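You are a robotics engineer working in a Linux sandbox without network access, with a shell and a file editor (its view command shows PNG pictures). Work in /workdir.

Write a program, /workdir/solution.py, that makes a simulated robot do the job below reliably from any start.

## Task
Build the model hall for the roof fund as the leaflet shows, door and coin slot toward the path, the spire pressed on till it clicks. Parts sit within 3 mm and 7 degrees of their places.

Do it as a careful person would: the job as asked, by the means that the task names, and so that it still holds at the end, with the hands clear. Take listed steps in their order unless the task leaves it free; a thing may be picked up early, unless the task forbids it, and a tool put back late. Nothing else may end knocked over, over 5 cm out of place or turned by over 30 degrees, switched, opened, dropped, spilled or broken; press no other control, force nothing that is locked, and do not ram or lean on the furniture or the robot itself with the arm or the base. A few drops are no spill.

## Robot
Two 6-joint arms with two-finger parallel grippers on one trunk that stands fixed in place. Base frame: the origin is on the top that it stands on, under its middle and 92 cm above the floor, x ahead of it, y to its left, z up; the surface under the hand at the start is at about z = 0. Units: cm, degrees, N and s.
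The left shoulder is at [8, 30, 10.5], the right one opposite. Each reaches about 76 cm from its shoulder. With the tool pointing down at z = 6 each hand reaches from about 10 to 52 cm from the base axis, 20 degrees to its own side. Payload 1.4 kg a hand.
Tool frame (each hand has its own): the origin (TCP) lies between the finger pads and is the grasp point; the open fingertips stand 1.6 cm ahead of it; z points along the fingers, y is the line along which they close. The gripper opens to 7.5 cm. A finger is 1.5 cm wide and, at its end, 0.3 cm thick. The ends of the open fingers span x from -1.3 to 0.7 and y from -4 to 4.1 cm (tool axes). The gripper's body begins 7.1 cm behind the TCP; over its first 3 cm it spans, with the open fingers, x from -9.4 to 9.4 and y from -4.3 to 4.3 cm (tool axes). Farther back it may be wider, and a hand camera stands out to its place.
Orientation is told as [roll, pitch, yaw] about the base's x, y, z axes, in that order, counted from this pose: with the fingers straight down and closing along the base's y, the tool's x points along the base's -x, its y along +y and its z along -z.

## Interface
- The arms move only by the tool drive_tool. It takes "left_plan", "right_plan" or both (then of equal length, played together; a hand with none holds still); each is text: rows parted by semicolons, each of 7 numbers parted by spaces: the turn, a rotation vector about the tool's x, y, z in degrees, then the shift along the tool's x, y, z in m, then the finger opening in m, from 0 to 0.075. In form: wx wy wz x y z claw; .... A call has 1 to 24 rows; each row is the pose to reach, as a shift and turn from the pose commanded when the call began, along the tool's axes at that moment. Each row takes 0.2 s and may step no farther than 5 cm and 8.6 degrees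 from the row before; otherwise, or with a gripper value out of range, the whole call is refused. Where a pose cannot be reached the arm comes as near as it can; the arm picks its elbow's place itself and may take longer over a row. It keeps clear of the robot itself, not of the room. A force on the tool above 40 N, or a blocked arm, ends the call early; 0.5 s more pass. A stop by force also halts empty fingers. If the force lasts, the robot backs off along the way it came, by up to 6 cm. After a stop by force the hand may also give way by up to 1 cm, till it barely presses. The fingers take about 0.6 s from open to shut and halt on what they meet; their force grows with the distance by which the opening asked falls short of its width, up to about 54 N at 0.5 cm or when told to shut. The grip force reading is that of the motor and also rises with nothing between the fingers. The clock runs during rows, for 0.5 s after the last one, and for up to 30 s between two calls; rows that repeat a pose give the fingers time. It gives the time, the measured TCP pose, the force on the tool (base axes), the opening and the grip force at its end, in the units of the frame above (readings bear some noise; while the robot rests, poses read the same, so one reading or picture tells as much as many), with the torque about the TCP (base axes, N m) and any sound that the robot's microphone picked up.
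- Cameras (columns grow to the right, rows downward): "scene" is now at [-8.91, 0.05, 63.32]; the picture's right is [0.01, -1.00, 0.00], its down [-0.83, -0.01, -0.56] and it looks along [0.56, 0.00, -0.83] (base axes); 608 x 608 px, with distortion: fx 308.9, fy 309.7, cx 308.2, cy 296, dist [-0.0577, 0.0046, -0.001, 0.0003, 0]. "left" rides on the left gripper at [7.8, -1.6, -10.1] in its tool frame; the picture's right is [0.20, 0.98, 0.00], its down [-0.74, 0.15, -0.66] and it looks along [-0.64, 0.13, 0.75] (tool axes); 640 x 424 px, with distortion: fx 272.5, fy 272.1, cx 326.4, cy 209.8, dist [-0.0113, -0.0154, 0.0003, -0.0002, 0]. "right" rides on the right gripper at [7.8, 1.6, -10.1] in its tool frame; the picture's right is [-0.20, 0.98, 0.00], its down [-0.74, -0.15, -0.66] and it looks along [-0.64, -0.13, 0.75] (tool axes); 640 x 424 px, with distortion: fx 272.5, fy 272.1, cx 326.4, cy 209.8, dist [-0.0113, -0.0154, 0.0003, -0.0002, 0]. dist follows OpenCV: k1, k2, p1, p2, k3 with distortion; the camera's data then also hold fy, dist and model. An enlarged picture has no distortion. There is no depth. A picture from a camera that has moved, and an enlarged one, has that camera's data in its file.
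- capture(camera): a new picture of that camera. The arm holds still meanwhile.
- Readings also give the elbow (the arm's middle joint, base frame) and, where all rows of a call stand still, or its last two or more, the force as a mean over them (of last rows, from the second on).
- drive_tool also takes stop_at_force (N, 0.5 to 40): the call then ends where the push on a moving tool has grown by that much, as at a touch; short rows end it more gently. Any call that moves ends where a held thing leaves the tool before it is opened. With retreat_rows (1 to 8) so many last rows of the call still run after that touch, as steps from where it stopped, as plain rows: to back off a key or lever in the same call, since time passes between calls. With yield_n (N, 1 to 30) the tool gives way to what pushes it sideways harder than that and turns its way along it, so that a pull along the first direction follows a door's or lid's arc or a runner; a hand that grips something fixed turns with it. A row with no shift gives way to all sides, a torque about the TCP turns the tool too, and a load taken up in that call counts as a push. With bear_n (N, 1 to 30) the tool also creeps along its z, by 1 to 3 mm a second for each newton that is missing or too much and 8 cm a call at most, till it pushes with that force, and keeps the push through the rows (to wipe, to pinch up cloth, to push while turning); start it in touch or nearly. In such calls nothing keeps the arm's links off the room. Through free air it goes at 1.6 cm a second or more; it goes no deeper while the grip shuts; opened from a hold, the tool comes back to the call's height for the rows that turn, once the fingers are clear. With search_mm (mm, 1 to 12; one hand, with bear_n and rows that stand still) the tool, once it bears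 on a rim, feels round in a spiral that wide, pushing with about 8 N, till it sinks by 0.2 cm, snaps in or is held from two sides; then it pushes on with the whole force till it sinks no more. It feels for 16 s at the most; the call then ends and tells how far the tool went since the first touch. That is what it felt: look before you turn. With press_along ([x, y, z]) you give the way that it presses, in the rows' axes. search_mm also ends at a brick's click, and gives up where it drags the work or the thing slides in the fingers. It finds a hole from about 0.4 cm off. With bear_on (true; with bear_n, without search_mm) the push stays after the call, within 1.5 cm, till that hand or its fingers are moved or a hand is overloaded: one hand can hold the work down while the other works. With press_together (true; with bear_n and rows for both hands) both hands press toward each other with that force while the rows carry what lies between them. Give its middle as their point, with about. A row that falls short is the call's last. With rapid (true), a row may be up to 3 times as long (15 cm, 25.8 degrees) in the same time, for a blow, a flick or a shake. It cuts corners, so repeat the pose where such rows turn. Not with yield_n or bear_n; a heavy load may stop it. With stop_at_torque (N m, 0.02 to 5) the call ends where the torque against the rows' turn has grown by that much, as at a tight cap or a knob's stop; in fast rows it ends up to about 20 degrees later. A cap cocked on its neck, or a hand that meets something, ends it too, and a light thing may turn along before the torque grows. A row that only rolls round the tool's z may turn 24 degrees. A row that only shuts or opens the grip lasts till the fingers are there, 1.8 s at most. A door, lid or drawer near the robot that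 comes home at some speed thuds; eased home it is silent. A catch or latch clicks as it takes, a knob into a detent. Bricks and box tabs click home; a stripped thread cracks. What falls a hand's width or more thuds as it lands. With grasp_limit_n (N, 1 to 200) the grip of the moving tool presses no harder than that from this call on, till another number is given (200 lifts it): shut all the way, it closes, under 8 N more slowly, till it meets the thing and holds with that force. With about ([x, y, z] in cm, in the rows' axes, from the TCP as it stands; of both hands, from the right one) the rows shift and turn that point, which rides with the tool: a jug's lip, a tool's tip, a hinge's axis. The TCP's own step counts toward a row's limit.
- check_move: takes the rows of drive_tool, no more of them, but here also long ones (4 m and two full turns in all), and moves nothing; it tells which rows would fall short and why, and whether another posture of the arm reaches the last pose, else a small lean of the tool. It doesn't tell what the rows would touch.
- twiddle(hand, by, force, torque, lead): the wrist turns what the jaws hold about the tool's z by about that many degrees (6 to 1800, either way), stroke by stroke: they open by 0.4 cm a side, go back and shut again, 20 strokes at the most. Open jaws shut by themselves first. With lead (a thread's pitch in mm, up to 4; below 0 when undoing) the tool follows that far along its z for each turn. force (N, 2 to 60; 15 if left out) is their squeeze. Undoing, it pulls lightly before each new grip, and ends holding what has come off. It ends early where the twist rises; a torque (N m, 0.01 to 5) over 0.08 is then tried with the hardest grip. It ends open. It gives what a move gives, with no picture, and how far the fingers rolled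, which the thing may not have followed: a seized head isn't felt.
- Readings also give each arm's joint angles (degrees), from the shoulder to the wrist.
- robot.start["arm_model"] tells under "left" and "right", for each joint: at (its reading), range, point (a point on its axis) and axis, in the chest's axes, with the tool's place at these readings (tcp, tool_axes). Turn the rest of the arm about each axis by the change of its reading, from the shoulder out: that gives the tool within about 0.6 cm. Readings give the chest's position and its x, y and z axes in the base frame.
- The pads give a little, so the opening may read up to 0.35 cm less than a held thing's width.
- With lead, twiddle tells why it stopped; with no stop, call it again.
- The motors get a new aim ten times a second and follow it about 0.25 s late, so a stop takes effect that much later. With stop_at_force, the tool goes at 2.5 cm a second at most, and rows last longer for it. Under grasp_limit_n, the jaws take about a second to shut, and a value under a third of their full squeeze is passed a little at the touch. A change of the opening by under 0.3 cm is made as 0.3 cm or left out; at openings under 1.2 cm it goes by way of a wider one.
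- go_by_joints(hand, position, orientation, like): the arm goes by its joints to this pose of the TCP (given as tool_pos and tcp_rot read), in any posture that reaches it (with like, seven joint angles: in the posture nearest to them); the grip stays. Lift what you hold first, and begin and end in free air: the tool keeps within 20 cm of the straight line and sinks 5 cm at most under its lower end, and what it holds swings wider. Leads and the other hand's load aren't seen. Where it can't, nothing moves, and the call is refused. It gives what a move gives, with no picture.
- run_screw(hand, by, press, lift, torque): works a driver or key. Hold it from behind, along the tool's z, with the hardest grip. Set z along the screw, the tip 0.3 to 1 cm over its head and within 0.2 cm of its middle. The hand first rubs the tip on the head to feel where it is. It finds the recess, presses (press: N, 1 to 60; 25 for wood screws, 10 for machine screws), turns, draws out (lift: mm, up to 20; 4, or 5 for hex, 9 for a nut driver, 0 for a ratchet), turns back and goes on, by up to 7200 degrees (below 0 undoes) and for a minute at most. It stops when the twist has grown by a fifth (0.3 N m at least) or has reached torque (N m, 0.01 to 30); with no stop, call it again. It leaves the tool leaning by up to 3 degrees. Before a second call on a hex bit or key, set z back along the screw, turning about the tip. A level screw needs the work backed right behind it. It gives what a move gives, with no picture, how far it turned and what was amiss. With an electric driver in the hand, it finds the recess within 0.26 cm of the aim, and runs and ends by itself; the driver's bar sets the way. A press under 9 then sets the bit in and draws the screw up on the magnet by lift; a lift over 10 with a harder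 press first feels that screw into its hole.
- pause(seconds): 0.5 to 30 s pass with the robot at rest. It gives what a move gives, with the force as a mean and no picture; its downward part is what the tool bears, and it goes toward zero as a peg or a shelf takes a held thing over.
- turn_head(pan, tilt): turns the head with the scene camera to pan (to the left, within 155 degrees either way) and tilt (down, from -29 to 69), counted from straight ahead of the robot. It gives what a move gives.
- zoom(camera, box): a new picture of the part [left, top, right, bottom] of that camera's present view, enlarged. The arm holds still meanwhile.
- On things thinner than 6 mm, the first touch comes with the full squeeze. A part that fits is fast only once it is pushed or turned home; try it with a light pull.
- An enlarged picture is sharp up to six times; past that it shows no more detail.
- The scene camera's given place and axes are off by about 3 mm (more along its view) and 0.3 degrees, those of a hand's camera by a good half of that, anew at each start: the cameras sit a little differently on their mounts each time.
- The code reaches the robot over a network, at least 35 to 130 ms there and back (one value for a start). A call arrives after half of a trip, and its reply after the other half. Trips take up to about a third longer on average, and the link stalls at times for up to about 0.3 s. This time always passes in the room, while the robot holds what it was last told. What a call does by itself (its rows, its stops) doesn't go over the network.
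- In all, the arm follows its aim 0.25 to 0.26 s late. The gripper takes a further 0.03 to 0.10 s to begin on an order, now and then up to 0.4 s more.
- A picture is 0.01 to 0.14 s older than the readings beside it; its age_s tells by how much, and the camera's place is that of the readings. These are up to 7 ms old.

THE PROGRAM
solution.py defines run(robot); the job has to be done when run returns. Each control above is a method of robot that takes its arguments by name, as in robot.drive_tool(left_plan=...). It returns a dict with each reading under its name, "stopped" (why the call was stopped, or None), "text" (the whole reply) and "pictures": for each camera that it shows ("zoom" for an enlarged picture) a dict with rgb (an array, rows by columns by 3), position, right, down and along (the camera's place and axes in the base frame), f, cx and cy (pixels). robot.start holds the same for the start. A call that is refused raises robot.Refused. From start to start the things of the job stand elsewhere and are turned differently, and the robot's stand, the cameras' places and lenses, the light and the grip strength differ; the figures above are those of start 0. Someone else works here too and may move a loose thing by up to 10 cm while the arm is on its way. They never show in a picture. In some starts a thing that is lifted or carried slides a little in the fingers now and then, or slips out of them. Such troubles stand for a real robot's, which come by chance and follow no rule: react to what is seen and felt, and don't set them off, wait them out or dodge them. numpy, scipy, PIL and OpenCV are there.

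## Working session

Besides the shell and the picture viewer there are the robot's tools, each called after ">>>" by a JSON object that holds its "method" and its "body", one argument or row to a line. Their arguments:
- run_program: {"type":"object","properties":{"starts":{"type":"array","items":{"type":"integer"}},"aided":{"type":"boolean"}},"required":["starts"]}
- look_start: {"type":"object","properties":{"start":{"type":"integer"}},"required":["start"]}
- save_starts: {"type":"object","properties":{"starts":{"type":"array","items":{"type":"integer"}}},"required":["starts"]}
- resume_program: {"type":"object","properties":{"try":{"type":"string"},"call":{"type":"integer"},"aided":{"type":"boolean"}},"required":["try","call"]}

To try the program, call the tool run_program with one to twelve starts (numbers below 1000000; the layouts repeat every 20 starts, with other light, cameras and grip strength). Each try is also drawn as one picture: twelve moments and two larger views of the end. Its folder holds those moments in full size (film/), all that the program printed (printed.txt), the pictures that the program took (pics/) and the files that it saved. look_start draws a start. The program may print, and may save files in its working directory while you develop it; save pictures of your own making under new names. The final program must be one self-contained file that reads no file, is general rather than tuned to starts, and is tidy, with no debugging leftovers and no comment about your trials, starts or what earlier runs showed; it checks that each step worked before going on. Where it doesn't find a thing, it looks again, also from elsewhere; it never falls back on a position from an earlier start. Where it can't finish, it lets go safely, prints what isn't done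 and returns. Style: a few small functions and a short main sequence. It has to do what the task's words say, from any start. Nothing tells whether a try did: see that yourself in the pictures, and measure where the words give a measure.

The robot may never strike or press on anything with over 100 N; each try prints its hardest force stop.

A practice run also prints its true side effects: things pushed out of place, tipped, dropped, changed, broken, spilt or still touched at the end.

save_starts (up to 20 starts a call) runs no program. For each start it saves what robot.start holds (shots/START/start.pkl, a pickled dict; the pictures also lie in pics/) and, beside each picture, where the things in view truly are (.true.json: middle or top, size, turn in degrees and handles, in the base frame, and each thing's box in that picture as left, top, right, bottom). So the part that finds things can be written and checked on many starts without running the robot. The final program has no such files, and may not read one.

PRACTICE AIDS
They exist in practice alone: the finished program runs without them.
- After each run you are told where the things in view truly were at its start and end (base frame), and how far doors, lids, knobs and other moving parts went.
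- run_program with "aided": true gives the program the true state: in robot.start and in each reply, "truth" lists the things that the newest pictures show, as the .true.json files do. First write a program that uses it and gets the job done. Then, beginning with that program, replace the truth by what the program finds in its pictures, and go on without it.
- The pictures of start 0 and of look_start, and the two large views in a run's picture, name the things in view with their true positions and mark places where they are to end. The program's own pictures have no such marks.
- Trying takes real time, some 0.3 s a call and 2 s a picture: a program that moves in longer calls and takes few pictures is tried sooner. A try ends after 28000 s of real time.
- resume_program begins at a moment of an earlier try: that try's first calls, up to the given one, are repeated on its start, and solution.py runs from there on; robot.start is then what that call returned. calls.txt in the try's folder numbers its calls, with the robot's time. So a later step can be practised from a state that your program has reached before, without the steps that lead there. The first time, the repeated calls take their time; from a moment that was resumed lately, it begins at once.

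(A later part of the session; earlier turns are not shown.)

View /workdir/pics/m.png

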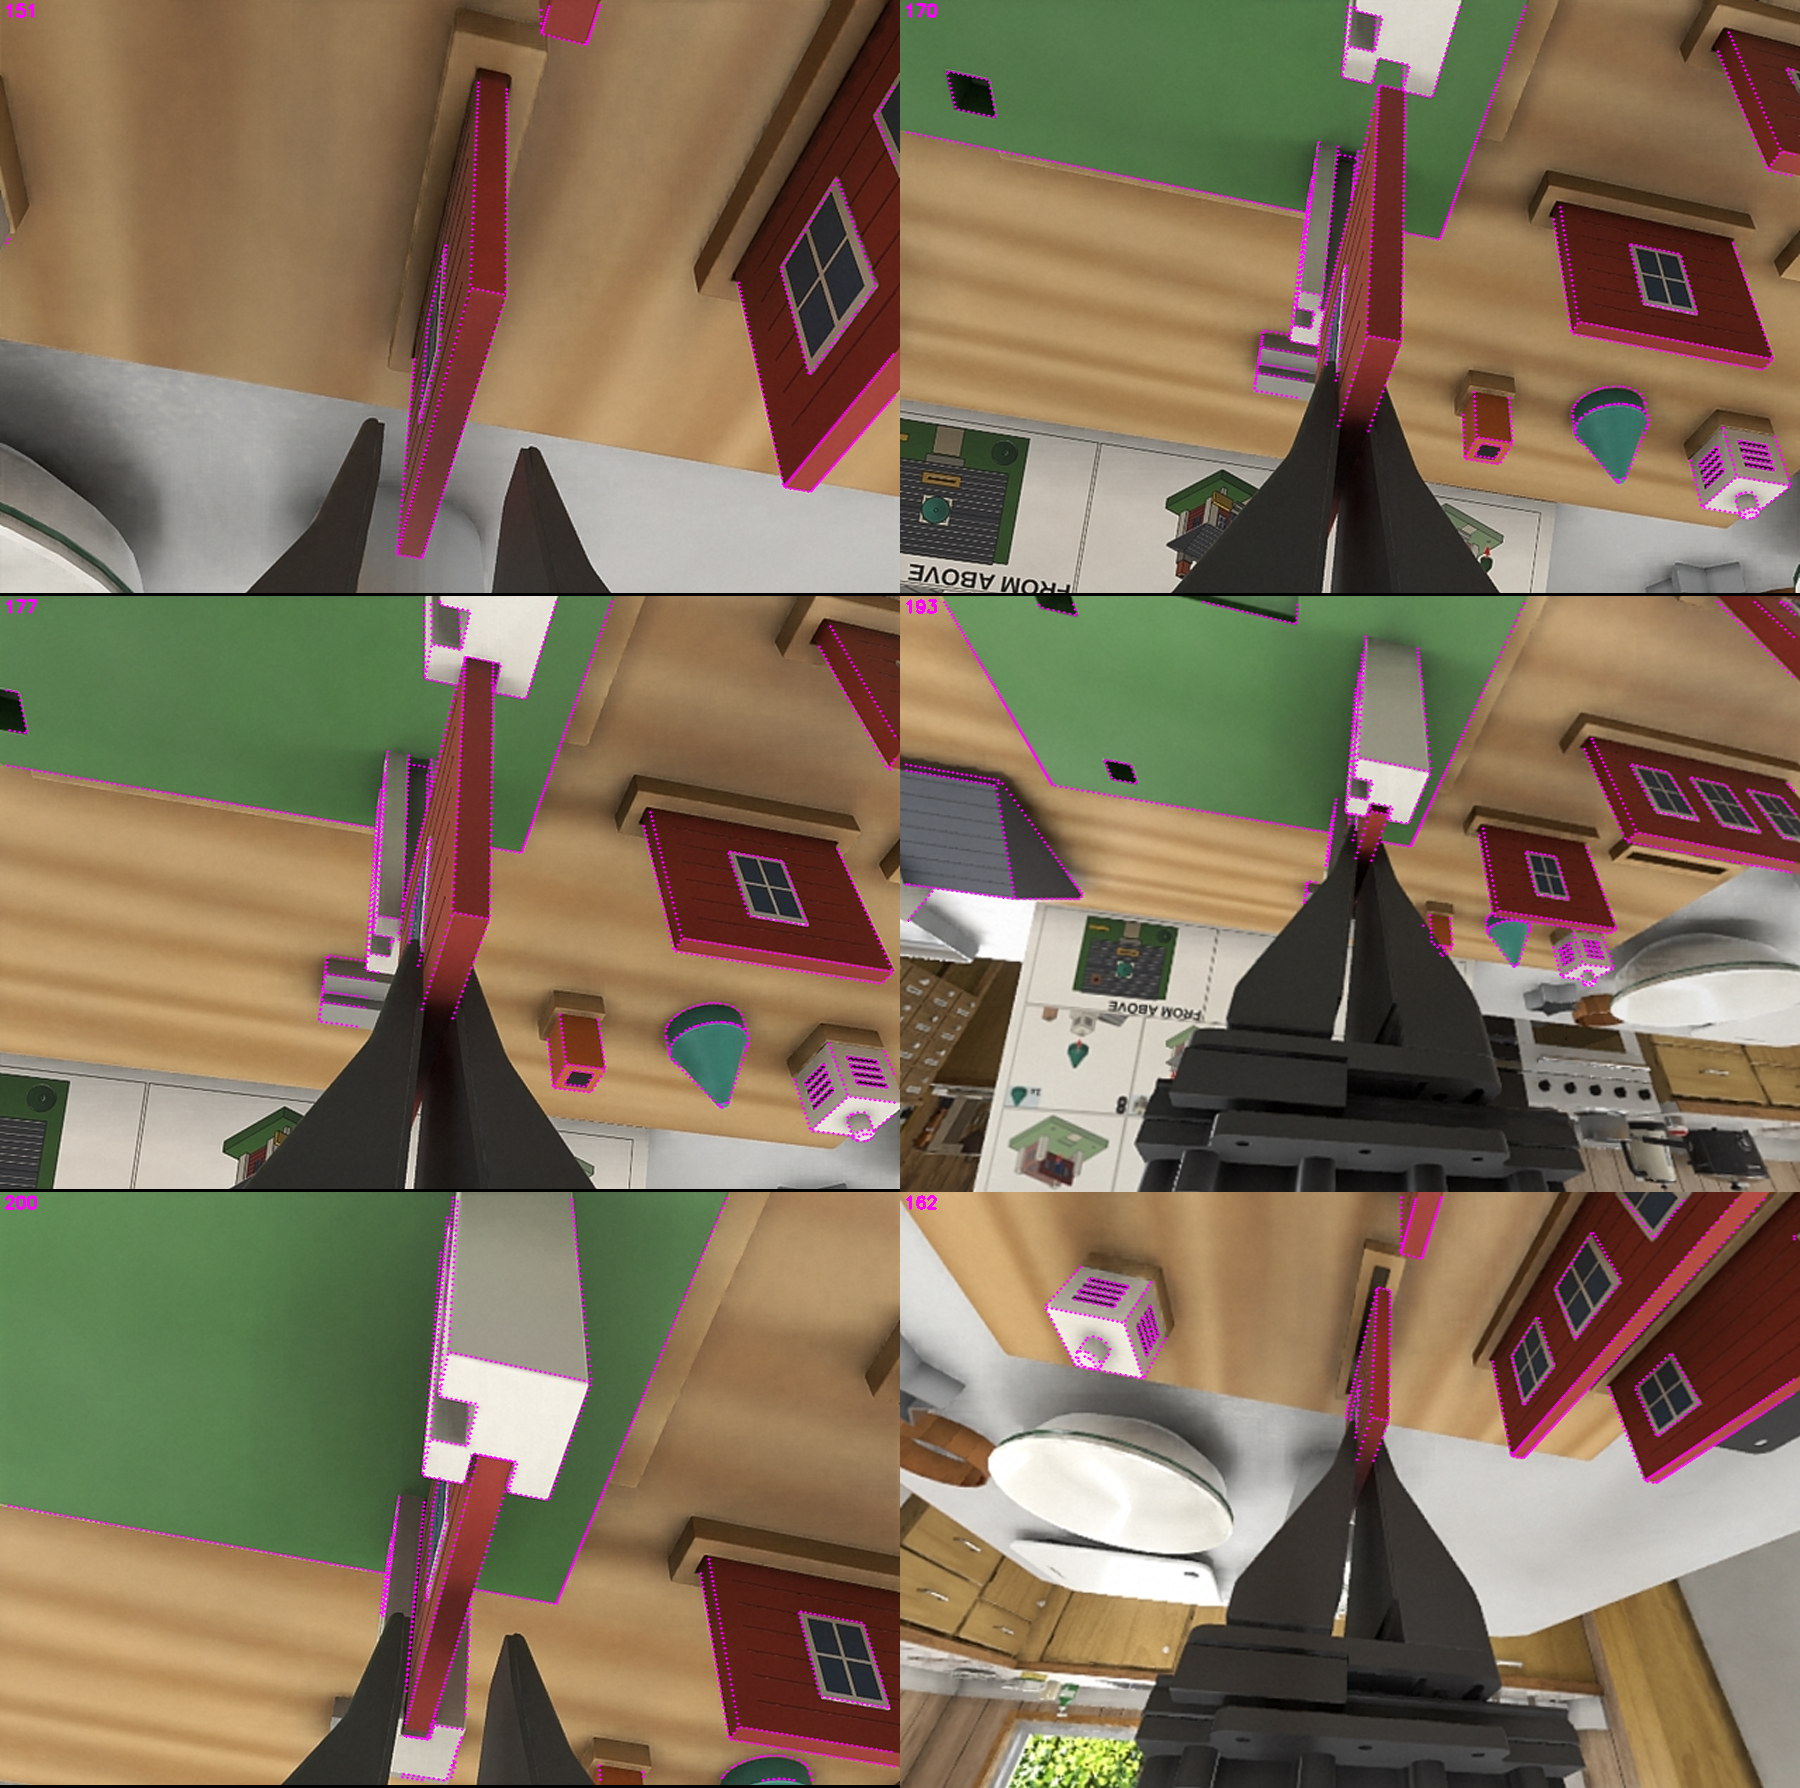

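```bash
cd /workdir; ls; wc -l src/*.py
```

```text
an1.py
an2.py
an4.py
an5.py
b2.py
bundle.py
dev.py
devlog.py
devrun.py
exp2.py
exp3.py
exp4.py
exp5.py
exp6.py
exp7.py
fitk.py
kin.py
meas.py
mk.sh
mont.py
pics
poses.pkl
rect.py
rl.py
runs
shots
sm.py
solution.py
src
start0
t1.py
t2.py
tab.py
tfind.py
tplan.py
v.py
   53 src/a_base.py
   94 src/b_shape.py
  113 src/c_parts.py
  222 src/d_vision.py
  176 src/e_arm.py
  124 src/f_find.py
  190 src/g_site.py
   56 src/h_work.py
  133 src/i_place.py
   92 src/j_main.py
 1253 total
```

```bash
cd /workdir; cat src/a_base.py src/b_shape.py src/c_parts.py
```

```text
"""Builds the model hall: finds each part, aligns it by the hand camera, and sets it in."""
import itertools

import cv2
import numpy as np
from scipy.spatial import ConvexHull, cKDTree
from scipy.spatial.transform import Rotation

DEG = np.pi / 180
inv = np.linalg.inv
norm = np.linalg.norm
LOG = [] #dev


class Trouble(Exception):
    """A step that did not work."""


# ---------------------------------------------------------------- poses (4 x 4, cm)

def frame(place=(0, 0, 0), turn=np.eye(3)):
    pose = np.eye(4)
    pose[:3, :3], pose[:3, 3] = turn, place
    return pose


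def rot(vector):
    return cv2.Rodrigues(np.array(vector, float))[0]


def upright(x, y, z, yaw=0.0):
    return frame((x, y, z), rot((0, 0, yaw * DEG)))


def apply(pose, points):
    return np.asarray(points, float) @ pose[:3, :3].T + pose[:3, 3]


def twist(step, centre):
    """The motion that turns by step[3:] about centre and shifts by step[:3]."""
    turn = rot(step[3:])
    return frame(centre - turn @ centre + step[:3], turn)


def offset(pose, goal):
    """Shift and rotation vector, in base axes, that lead from pose to goal."""
    turn = Rotation.from_matrix(goal[:3, :3] @ pose[:3, :3].T).as_rotvec()
    return np.concatenate([goal[:3, 3] - pose[:3, 3], turn])


def unit(vectors):
    return vectors / np.maximum(norm(vectors, axis=-1, keepdims=True), 1e-9)


# ---------------------------------------------------------------- shapes

def rect(x, y, along_x, along_y):
    return [(x + i * along_x / 2, y + j * along_y / 2) for i, j in ((-1, -1), (1, -1), (1, 1), (-1, 1))]


def circle(x, y, radius, sides=20):
    return [(x + radius * np.cos(a), y + radius * np.sin(a)) for a in np.arange(sides) * 2 * np.pi / sides]


def level(outline, z):
    return [(x, y, z) for x, y in outline]


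class Shape:
    """Edges to look for in pictures, and convex solids that hide things and stand in the way."""

    def __init__(self, sunk=0.0):
        self.edges, self.solids, self.cones, self.corners = [], [], [], []
        self.sunk = sunk

    def loop(self, points):
        self.edges += list(zip(points, points[1:] + points[:1]))
        return self

    def solid(self, points):
        self.solids.append(np.unique(ConvexHull(points).equations.round(5), axis=0))
        self.corners.append(np.array(points, float))
        return self

    def cage(self, one, other):
        self.edges += list(zip(one, other))
        return self.loop(one).loop(other)

    def block(self, one, other):
        return self.cage(one, other).solid(one + other)

    def box(self, outline, low, high):
        return self.block(level(outline, low), level(outline, high))

    def peg(self, along_x, along_y, height, chamfer=0.1):
        """A box on the foot, with its lower edges cut."""
        tip, full = level(rect(0, 0, along_x - 2 * chamfer, along_y - 2 * chamfer), 0), rect(0, 0, along_x, along_y)
        return self.loop(tip).cage(level(full, chamfer), level(full, height)).solid(tip + level(full, chamfer) + level(full, height))

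    def lathe(self, profile):
        """A round body from (radius, height) pairs."""
        for radius, z in profile:
            self.loop(level(circle(0, 0, radius * 1.004, 28), z))
        for (r0, z0), (r1, z1) in zip(profile, profile[1:]):
            self.cones.append((r0, z0, r1, z1))
            self.solid(level(circle(0, 0, r0, 14), z0) + level(circle(0, 0, r1, 14), z1))
        return self

    def lines(self, eye):
        """The edges, with the outlines that round bodies have when seen from eye."""
        lines = list(self.edges)
        for r0, z0, r1, z1 in self.cones:
            reach = (r0 + (r1 - r0) * (eye[2] - z0) / (z1 - z0)) / norm(eye[:2])
            for side in (-1, 1):
                a = np.arctan2(eye[1], eye[0]) + side * np.arccos(np.clip(reach, -1, 1))
                tall = abs(reach) < 1
                lines.append([(r * np.cos(a), r * np.sin(a), z) for r, z in ((r0, z0), (r1, z1) if tall else (r0, z0))])
        return np.array(lines, float).reshape(-1, 2, 3)


class Thing:
    def __init__(self, kind, shape, pose):
        self.kind, self.shape, self.pose = kind, shape, pose
        self.held = False

    @property
    def outline(self):
        return apply(self.pose, np.vstack(self.shape.corners))


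def hidden(points, eye, things):
    """Which points the things hide from the eye."""
    covered = np.zeros(len(points), bool)
    for thing in things:
        back = inv(thing.pose)
        start, end = apply(back, points), apply(back, eye)
        for planes in thing.shape.solids:
            here = start @ planes[:, :3].T + planes[:, 3] + 0.012
            there = planes[:, :3] @ end + planes[:, 3] + 0.012
            near = np.flatnonzero(~((here > 0) & (there > 0)).any(1))
            here = here[near]
            cross = here / np.where(here == there, 1e-9, here - there)
            enter = np.where(here > 0, cross, 0).max(1)
            leave = np.where(there > 0, cross, 1).min(1)
            covered[near[leave > enter]] = True
    return covered


# ---------------------------------------------------------------- the kit (cm; z up from each part's foot)

HOUSE_X, POST_X, POST_Y = 2.5, 3.6, 5.5


def plate_shape(hole=1.15, px=3.6, py=5.5, hx=2.5, rx=-3.05, rw=2.45, rl=4.56, sx=-5.6, sy=6.6, sh=0.873, th=0.44, p0=-4.28, p1=-7.73, pw=3.22):
    shape = Shape(sunk=0.8).box(rect(0, 0, 15.6, 18.4), 0, 2)
    for x, y in rect(hx, 0, 2 * px, 2 * py):
        shape.loop(level(rect(x, y, hole, hole), 2))
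    for outline in (rect(rx, 0, rw, rl), rect((p0 + p1) / 2, 0, p0 - p1, pw), rect(sx, -sy, sh, sh), circle(sx, sy, th)):
        shape.loop(level(outline, 2))
    return shape


def post_shape(a=0.893, g=0.307, d=0.396, peg=1.08, foot=1.4, top=8.0, c=0.12):
    outline = [(-a, -a), (-g, -a), (-g, -d), (g, -d), (g, -a), (a, -a), (a, -g), (d, -g), (d, g), (a, g), (a, a), (-a, a)]
    shape = Shape(sunk=foot + 0.1).cage(level(outline, foot), level(outline, top)).peg(peg, peg, foot, c)
    for x0, x1, y0, y1 in ((-a, -g, -a, a), (-a, a, g, a), (-a, d, -d, a), (g, a, -a, -g)):
        shape.solid(list(itertools.product((x0, x1), (y0, y1), (foot, top))))
    return shape


def wall_shape(length, windows, door=False, t=0.49, h=6.49, w0=2.38, w1=5.17, ww=1.81, wx=0.28, dw=2.8, d0=1.0, dh=5.04, dx=0.525, c=0.1, wy=3.0, dl=0.0):
    shape = Shape(sunk=1.0).peg(t, length + dl, h, c)
    for x, y in itertools.product((-wx, wx), windows):
        shape.loop([(x, u, v) for u, v in rect(y * wy, (w0 + w1) / 2, ww, w1 - w0)])
    if door:
        shape.box(rect(-(dx + t / 2) / 2, 0, dx - t / 2, dw), d0, dh)
    return shape


def roof_shape(hw=5.6, hl=7.49, e0=0.8, e1=1.2, ridge=4.79, s=3.39, sh=1.67, top=6.39, cx=2.6, cy=-5.2, c=1.98, ch=1.08, ct=5.2,
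               y0=-3.02, y1=-4.4, yl=4.42, px=6.52, py=9.0, pc=0.2):
    gable = [(-hw, e0), (hw, e0), (hw, e1), (0, ridge), (-hw, e1)]
    on_slope = lambda outline: [(x, y, ridge - abs(x) * (ridge - e1) / hw + 0.02) for x, y in outline]
    shape = Shape(sunk=0.5).block(*([(x, y, z) for x, z in gable] for y in (-hl, hl))).peg(px, py, e0, pc)
    for x, y, outer, inner, z in ((0, 0, s, sh, top), (cx, cy, c, ch, ct)):
        foot = rect(x, y, outer, outer)
        shape.box(foot, 2, z).loop(level(rect(x, y, inner, inner), z))
        shape.loop(on_slope([foot[0], (x, foot[0][1]), foot[1], foot[2], (x, foot[2][1]), foot[3]]))
    return shape.loop(on_slope(rect((y0 + y1) / 2, 0, y0 - y1, yl)))


def tower_shape(a=2.59, foot=1.0, top=3.8, peg=1.6, pin=0.4, tip=4.77, c=0.12, lw=1.41, l0=1.81, lp=0.4, lh=0.21):
    shape = Shape(sunk=foot + 0.1).peg(peg, peg, foot, c).box(rect(0, 0, a, a), foot, top)
    for yaw, k in itertools.product((0, 90, 180, 270), range(4)):
        shape.loop(apply(upright(0, 0, 0, yaw), [(a / 2 + 0.02, y, z) for y, z in rect(0, l0 + k * lp, lw, lh)]).tolist())
    return shape.lathe([(pin, top), (pin, tip - 0.12), (pin - 0.12, tip)])


def chimney_shape(a=1.59, foot=1.0, top=3.6, peg=1.0, flue=0.92, c=0.12):
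    shape = Shape(sunk=foot + 0.1).peg(peg, peg, foot, c).box(rect(0, 0, a, a), foot, top)
    return shape.loop(level(rect(0, 0, flue, flue), top))


def step_shape(w=2.2, l=4.42, low=0.97, top=1.52, x=-0.09):
    side = [(-w / 2, 0), (w / 2, 0), (w / 2, top), (x, top), (x, low), (-w / 2, low)]
    shape = Shape().cage(*([(u, y, z) for u, z in side] for y in (-l / 2, l / 2)))
    for x0, z in ((-w / 2, low), (x, top)):
        shape.solid(list(itertools.product((x0, w / 2), (-l / 2, l / 2), (0, z))))
    return shape


def sign_shape(t=0.78, l=4.0, low=3.18, top=5.4, stem=0.8, c=0.12):
    return Shape(sunk=1.6).peg(stem, stem, low, c).box(rect(0, 0, t, l), low, top)


def tree_shape(stem=0.4, low=3.3, r0=1.5, r1=1.52, mid=5.13, r2=0.3, top=7.16):
    return Shape(sunk=1.6).lathe([(stem - 0.1, 0), (stem, 0.1), (stem, low)]).lathe([(r0, low), (r1, mid), (r2, top)])


def spire_shape(r=1.6, low=1.02, r1=1.6, tip=0.16, top=4.0):
    return Shape().lathe([(r, 0), (r, low)]).lathe([(r1, low), (tip, top)])


# a finger's sections: the place along the tool's z, its ends in x, and its thickness
FINGER = np.array([(-6.8, -9.3, 1.0, 2.4), (-4.7, -6.5, 0.9, 1.7), (-1.5, -3.5, 0.7, 0.8), (1.7, -0.5, 0.5, 0.25)])


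def finger_shape(width, grow=0.0):
    shape = Shape()
    for side, k in itertools.product((-1, 1), range(len(FINGER) - 1)):
        shape.solid([(x, side * (width / 2 + y), z + grow) for z, far, near, thick in FINGER[k:k + 2]
                     for x in (far - grow, near + grow) for y in (-grow, thick + grow)])
    return shape.solid(list(itertools.product((-9.3, 1.8), (-5.5, 5.5), (-10, -6.8))))


class Kind:
    """period: the turn after which the part looks the same; grips: (the fingers' closing direction as a
    turn from the part's y, the width there, the middle of the pads)."""

    def __init__(self, shape, colour, period, grips, lean=0.3):
        self.shape, self.colour, self.period = shape, colour, period
        self.grips = [(turn + half, width, np.array(pad)) for turns, width, pad in grips for turn in turns for half in (0, 180)]
        self.standing = np.array([0.5, 0.5, 0.02, 0.3 * DEG, lean * DEG, 10 * DEG])


ROUND = range(0, 180, 30)
KINDS = {
    "plate": Kind(plate_shape(), "lawn", 360, []),
    "roof": Kind(roof_shape(), "slate", 360, [([90], 3.4, (0, 0, 5.3)), ([0], 3.4, (0, 0, 6.1))]),
    "long wall": Kind(wall_shape(10.1, (-1, 0, 1), wy=2.85), "red", 180, [([90], 0.5, (0, 0, 5.4))], lean=2),
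    "door wall": Kind(wall_shape(10.1, (-1, 1), True, wy=3.0), "red", 360, [([90], 0.8, (-0.14, 0, 5.0))], lean=3),
    "short wall": Kind(wall_shape(6.3, (0,)), "red", 180, [([90], 0.5, (0, 0, 5.4))], lean=2),
    "post": Kind(post_shape(), "white", 360, [([0, 90], 1.8, (0, 0, 5.6))]),
    "tower": Kind(tower_shape(), "white", 90, [([0, 90], 2.6, (0, 0, 2.8))]),
    "step": Kind(step_shape(), "grey", 360, [([0], 4.4, (-0.15, 0, 1.85)), ([90], 2.2, (0, 0, 1.45))]),
    "chimney": Kind(chimney_shape(), "orange", 90, [([0, 90], 1.6, (0, 0, 2.8))]),
    "spire": Kind(spire_shape(), "teal", 1, [(ROUND, 3.2, (0, 0, 1.3))]),
    "tree": Kind(tree_shape(), "leaf", 1, [(ROUND, 3.0, (0, 0, 4.5))]),
    "sign": Kind(sign_shape(), "yellow", 180, [([0], 4.0, (0, 0, 4.5)), ([90], 0.8, (0, 0, 4.5))]),
}
```

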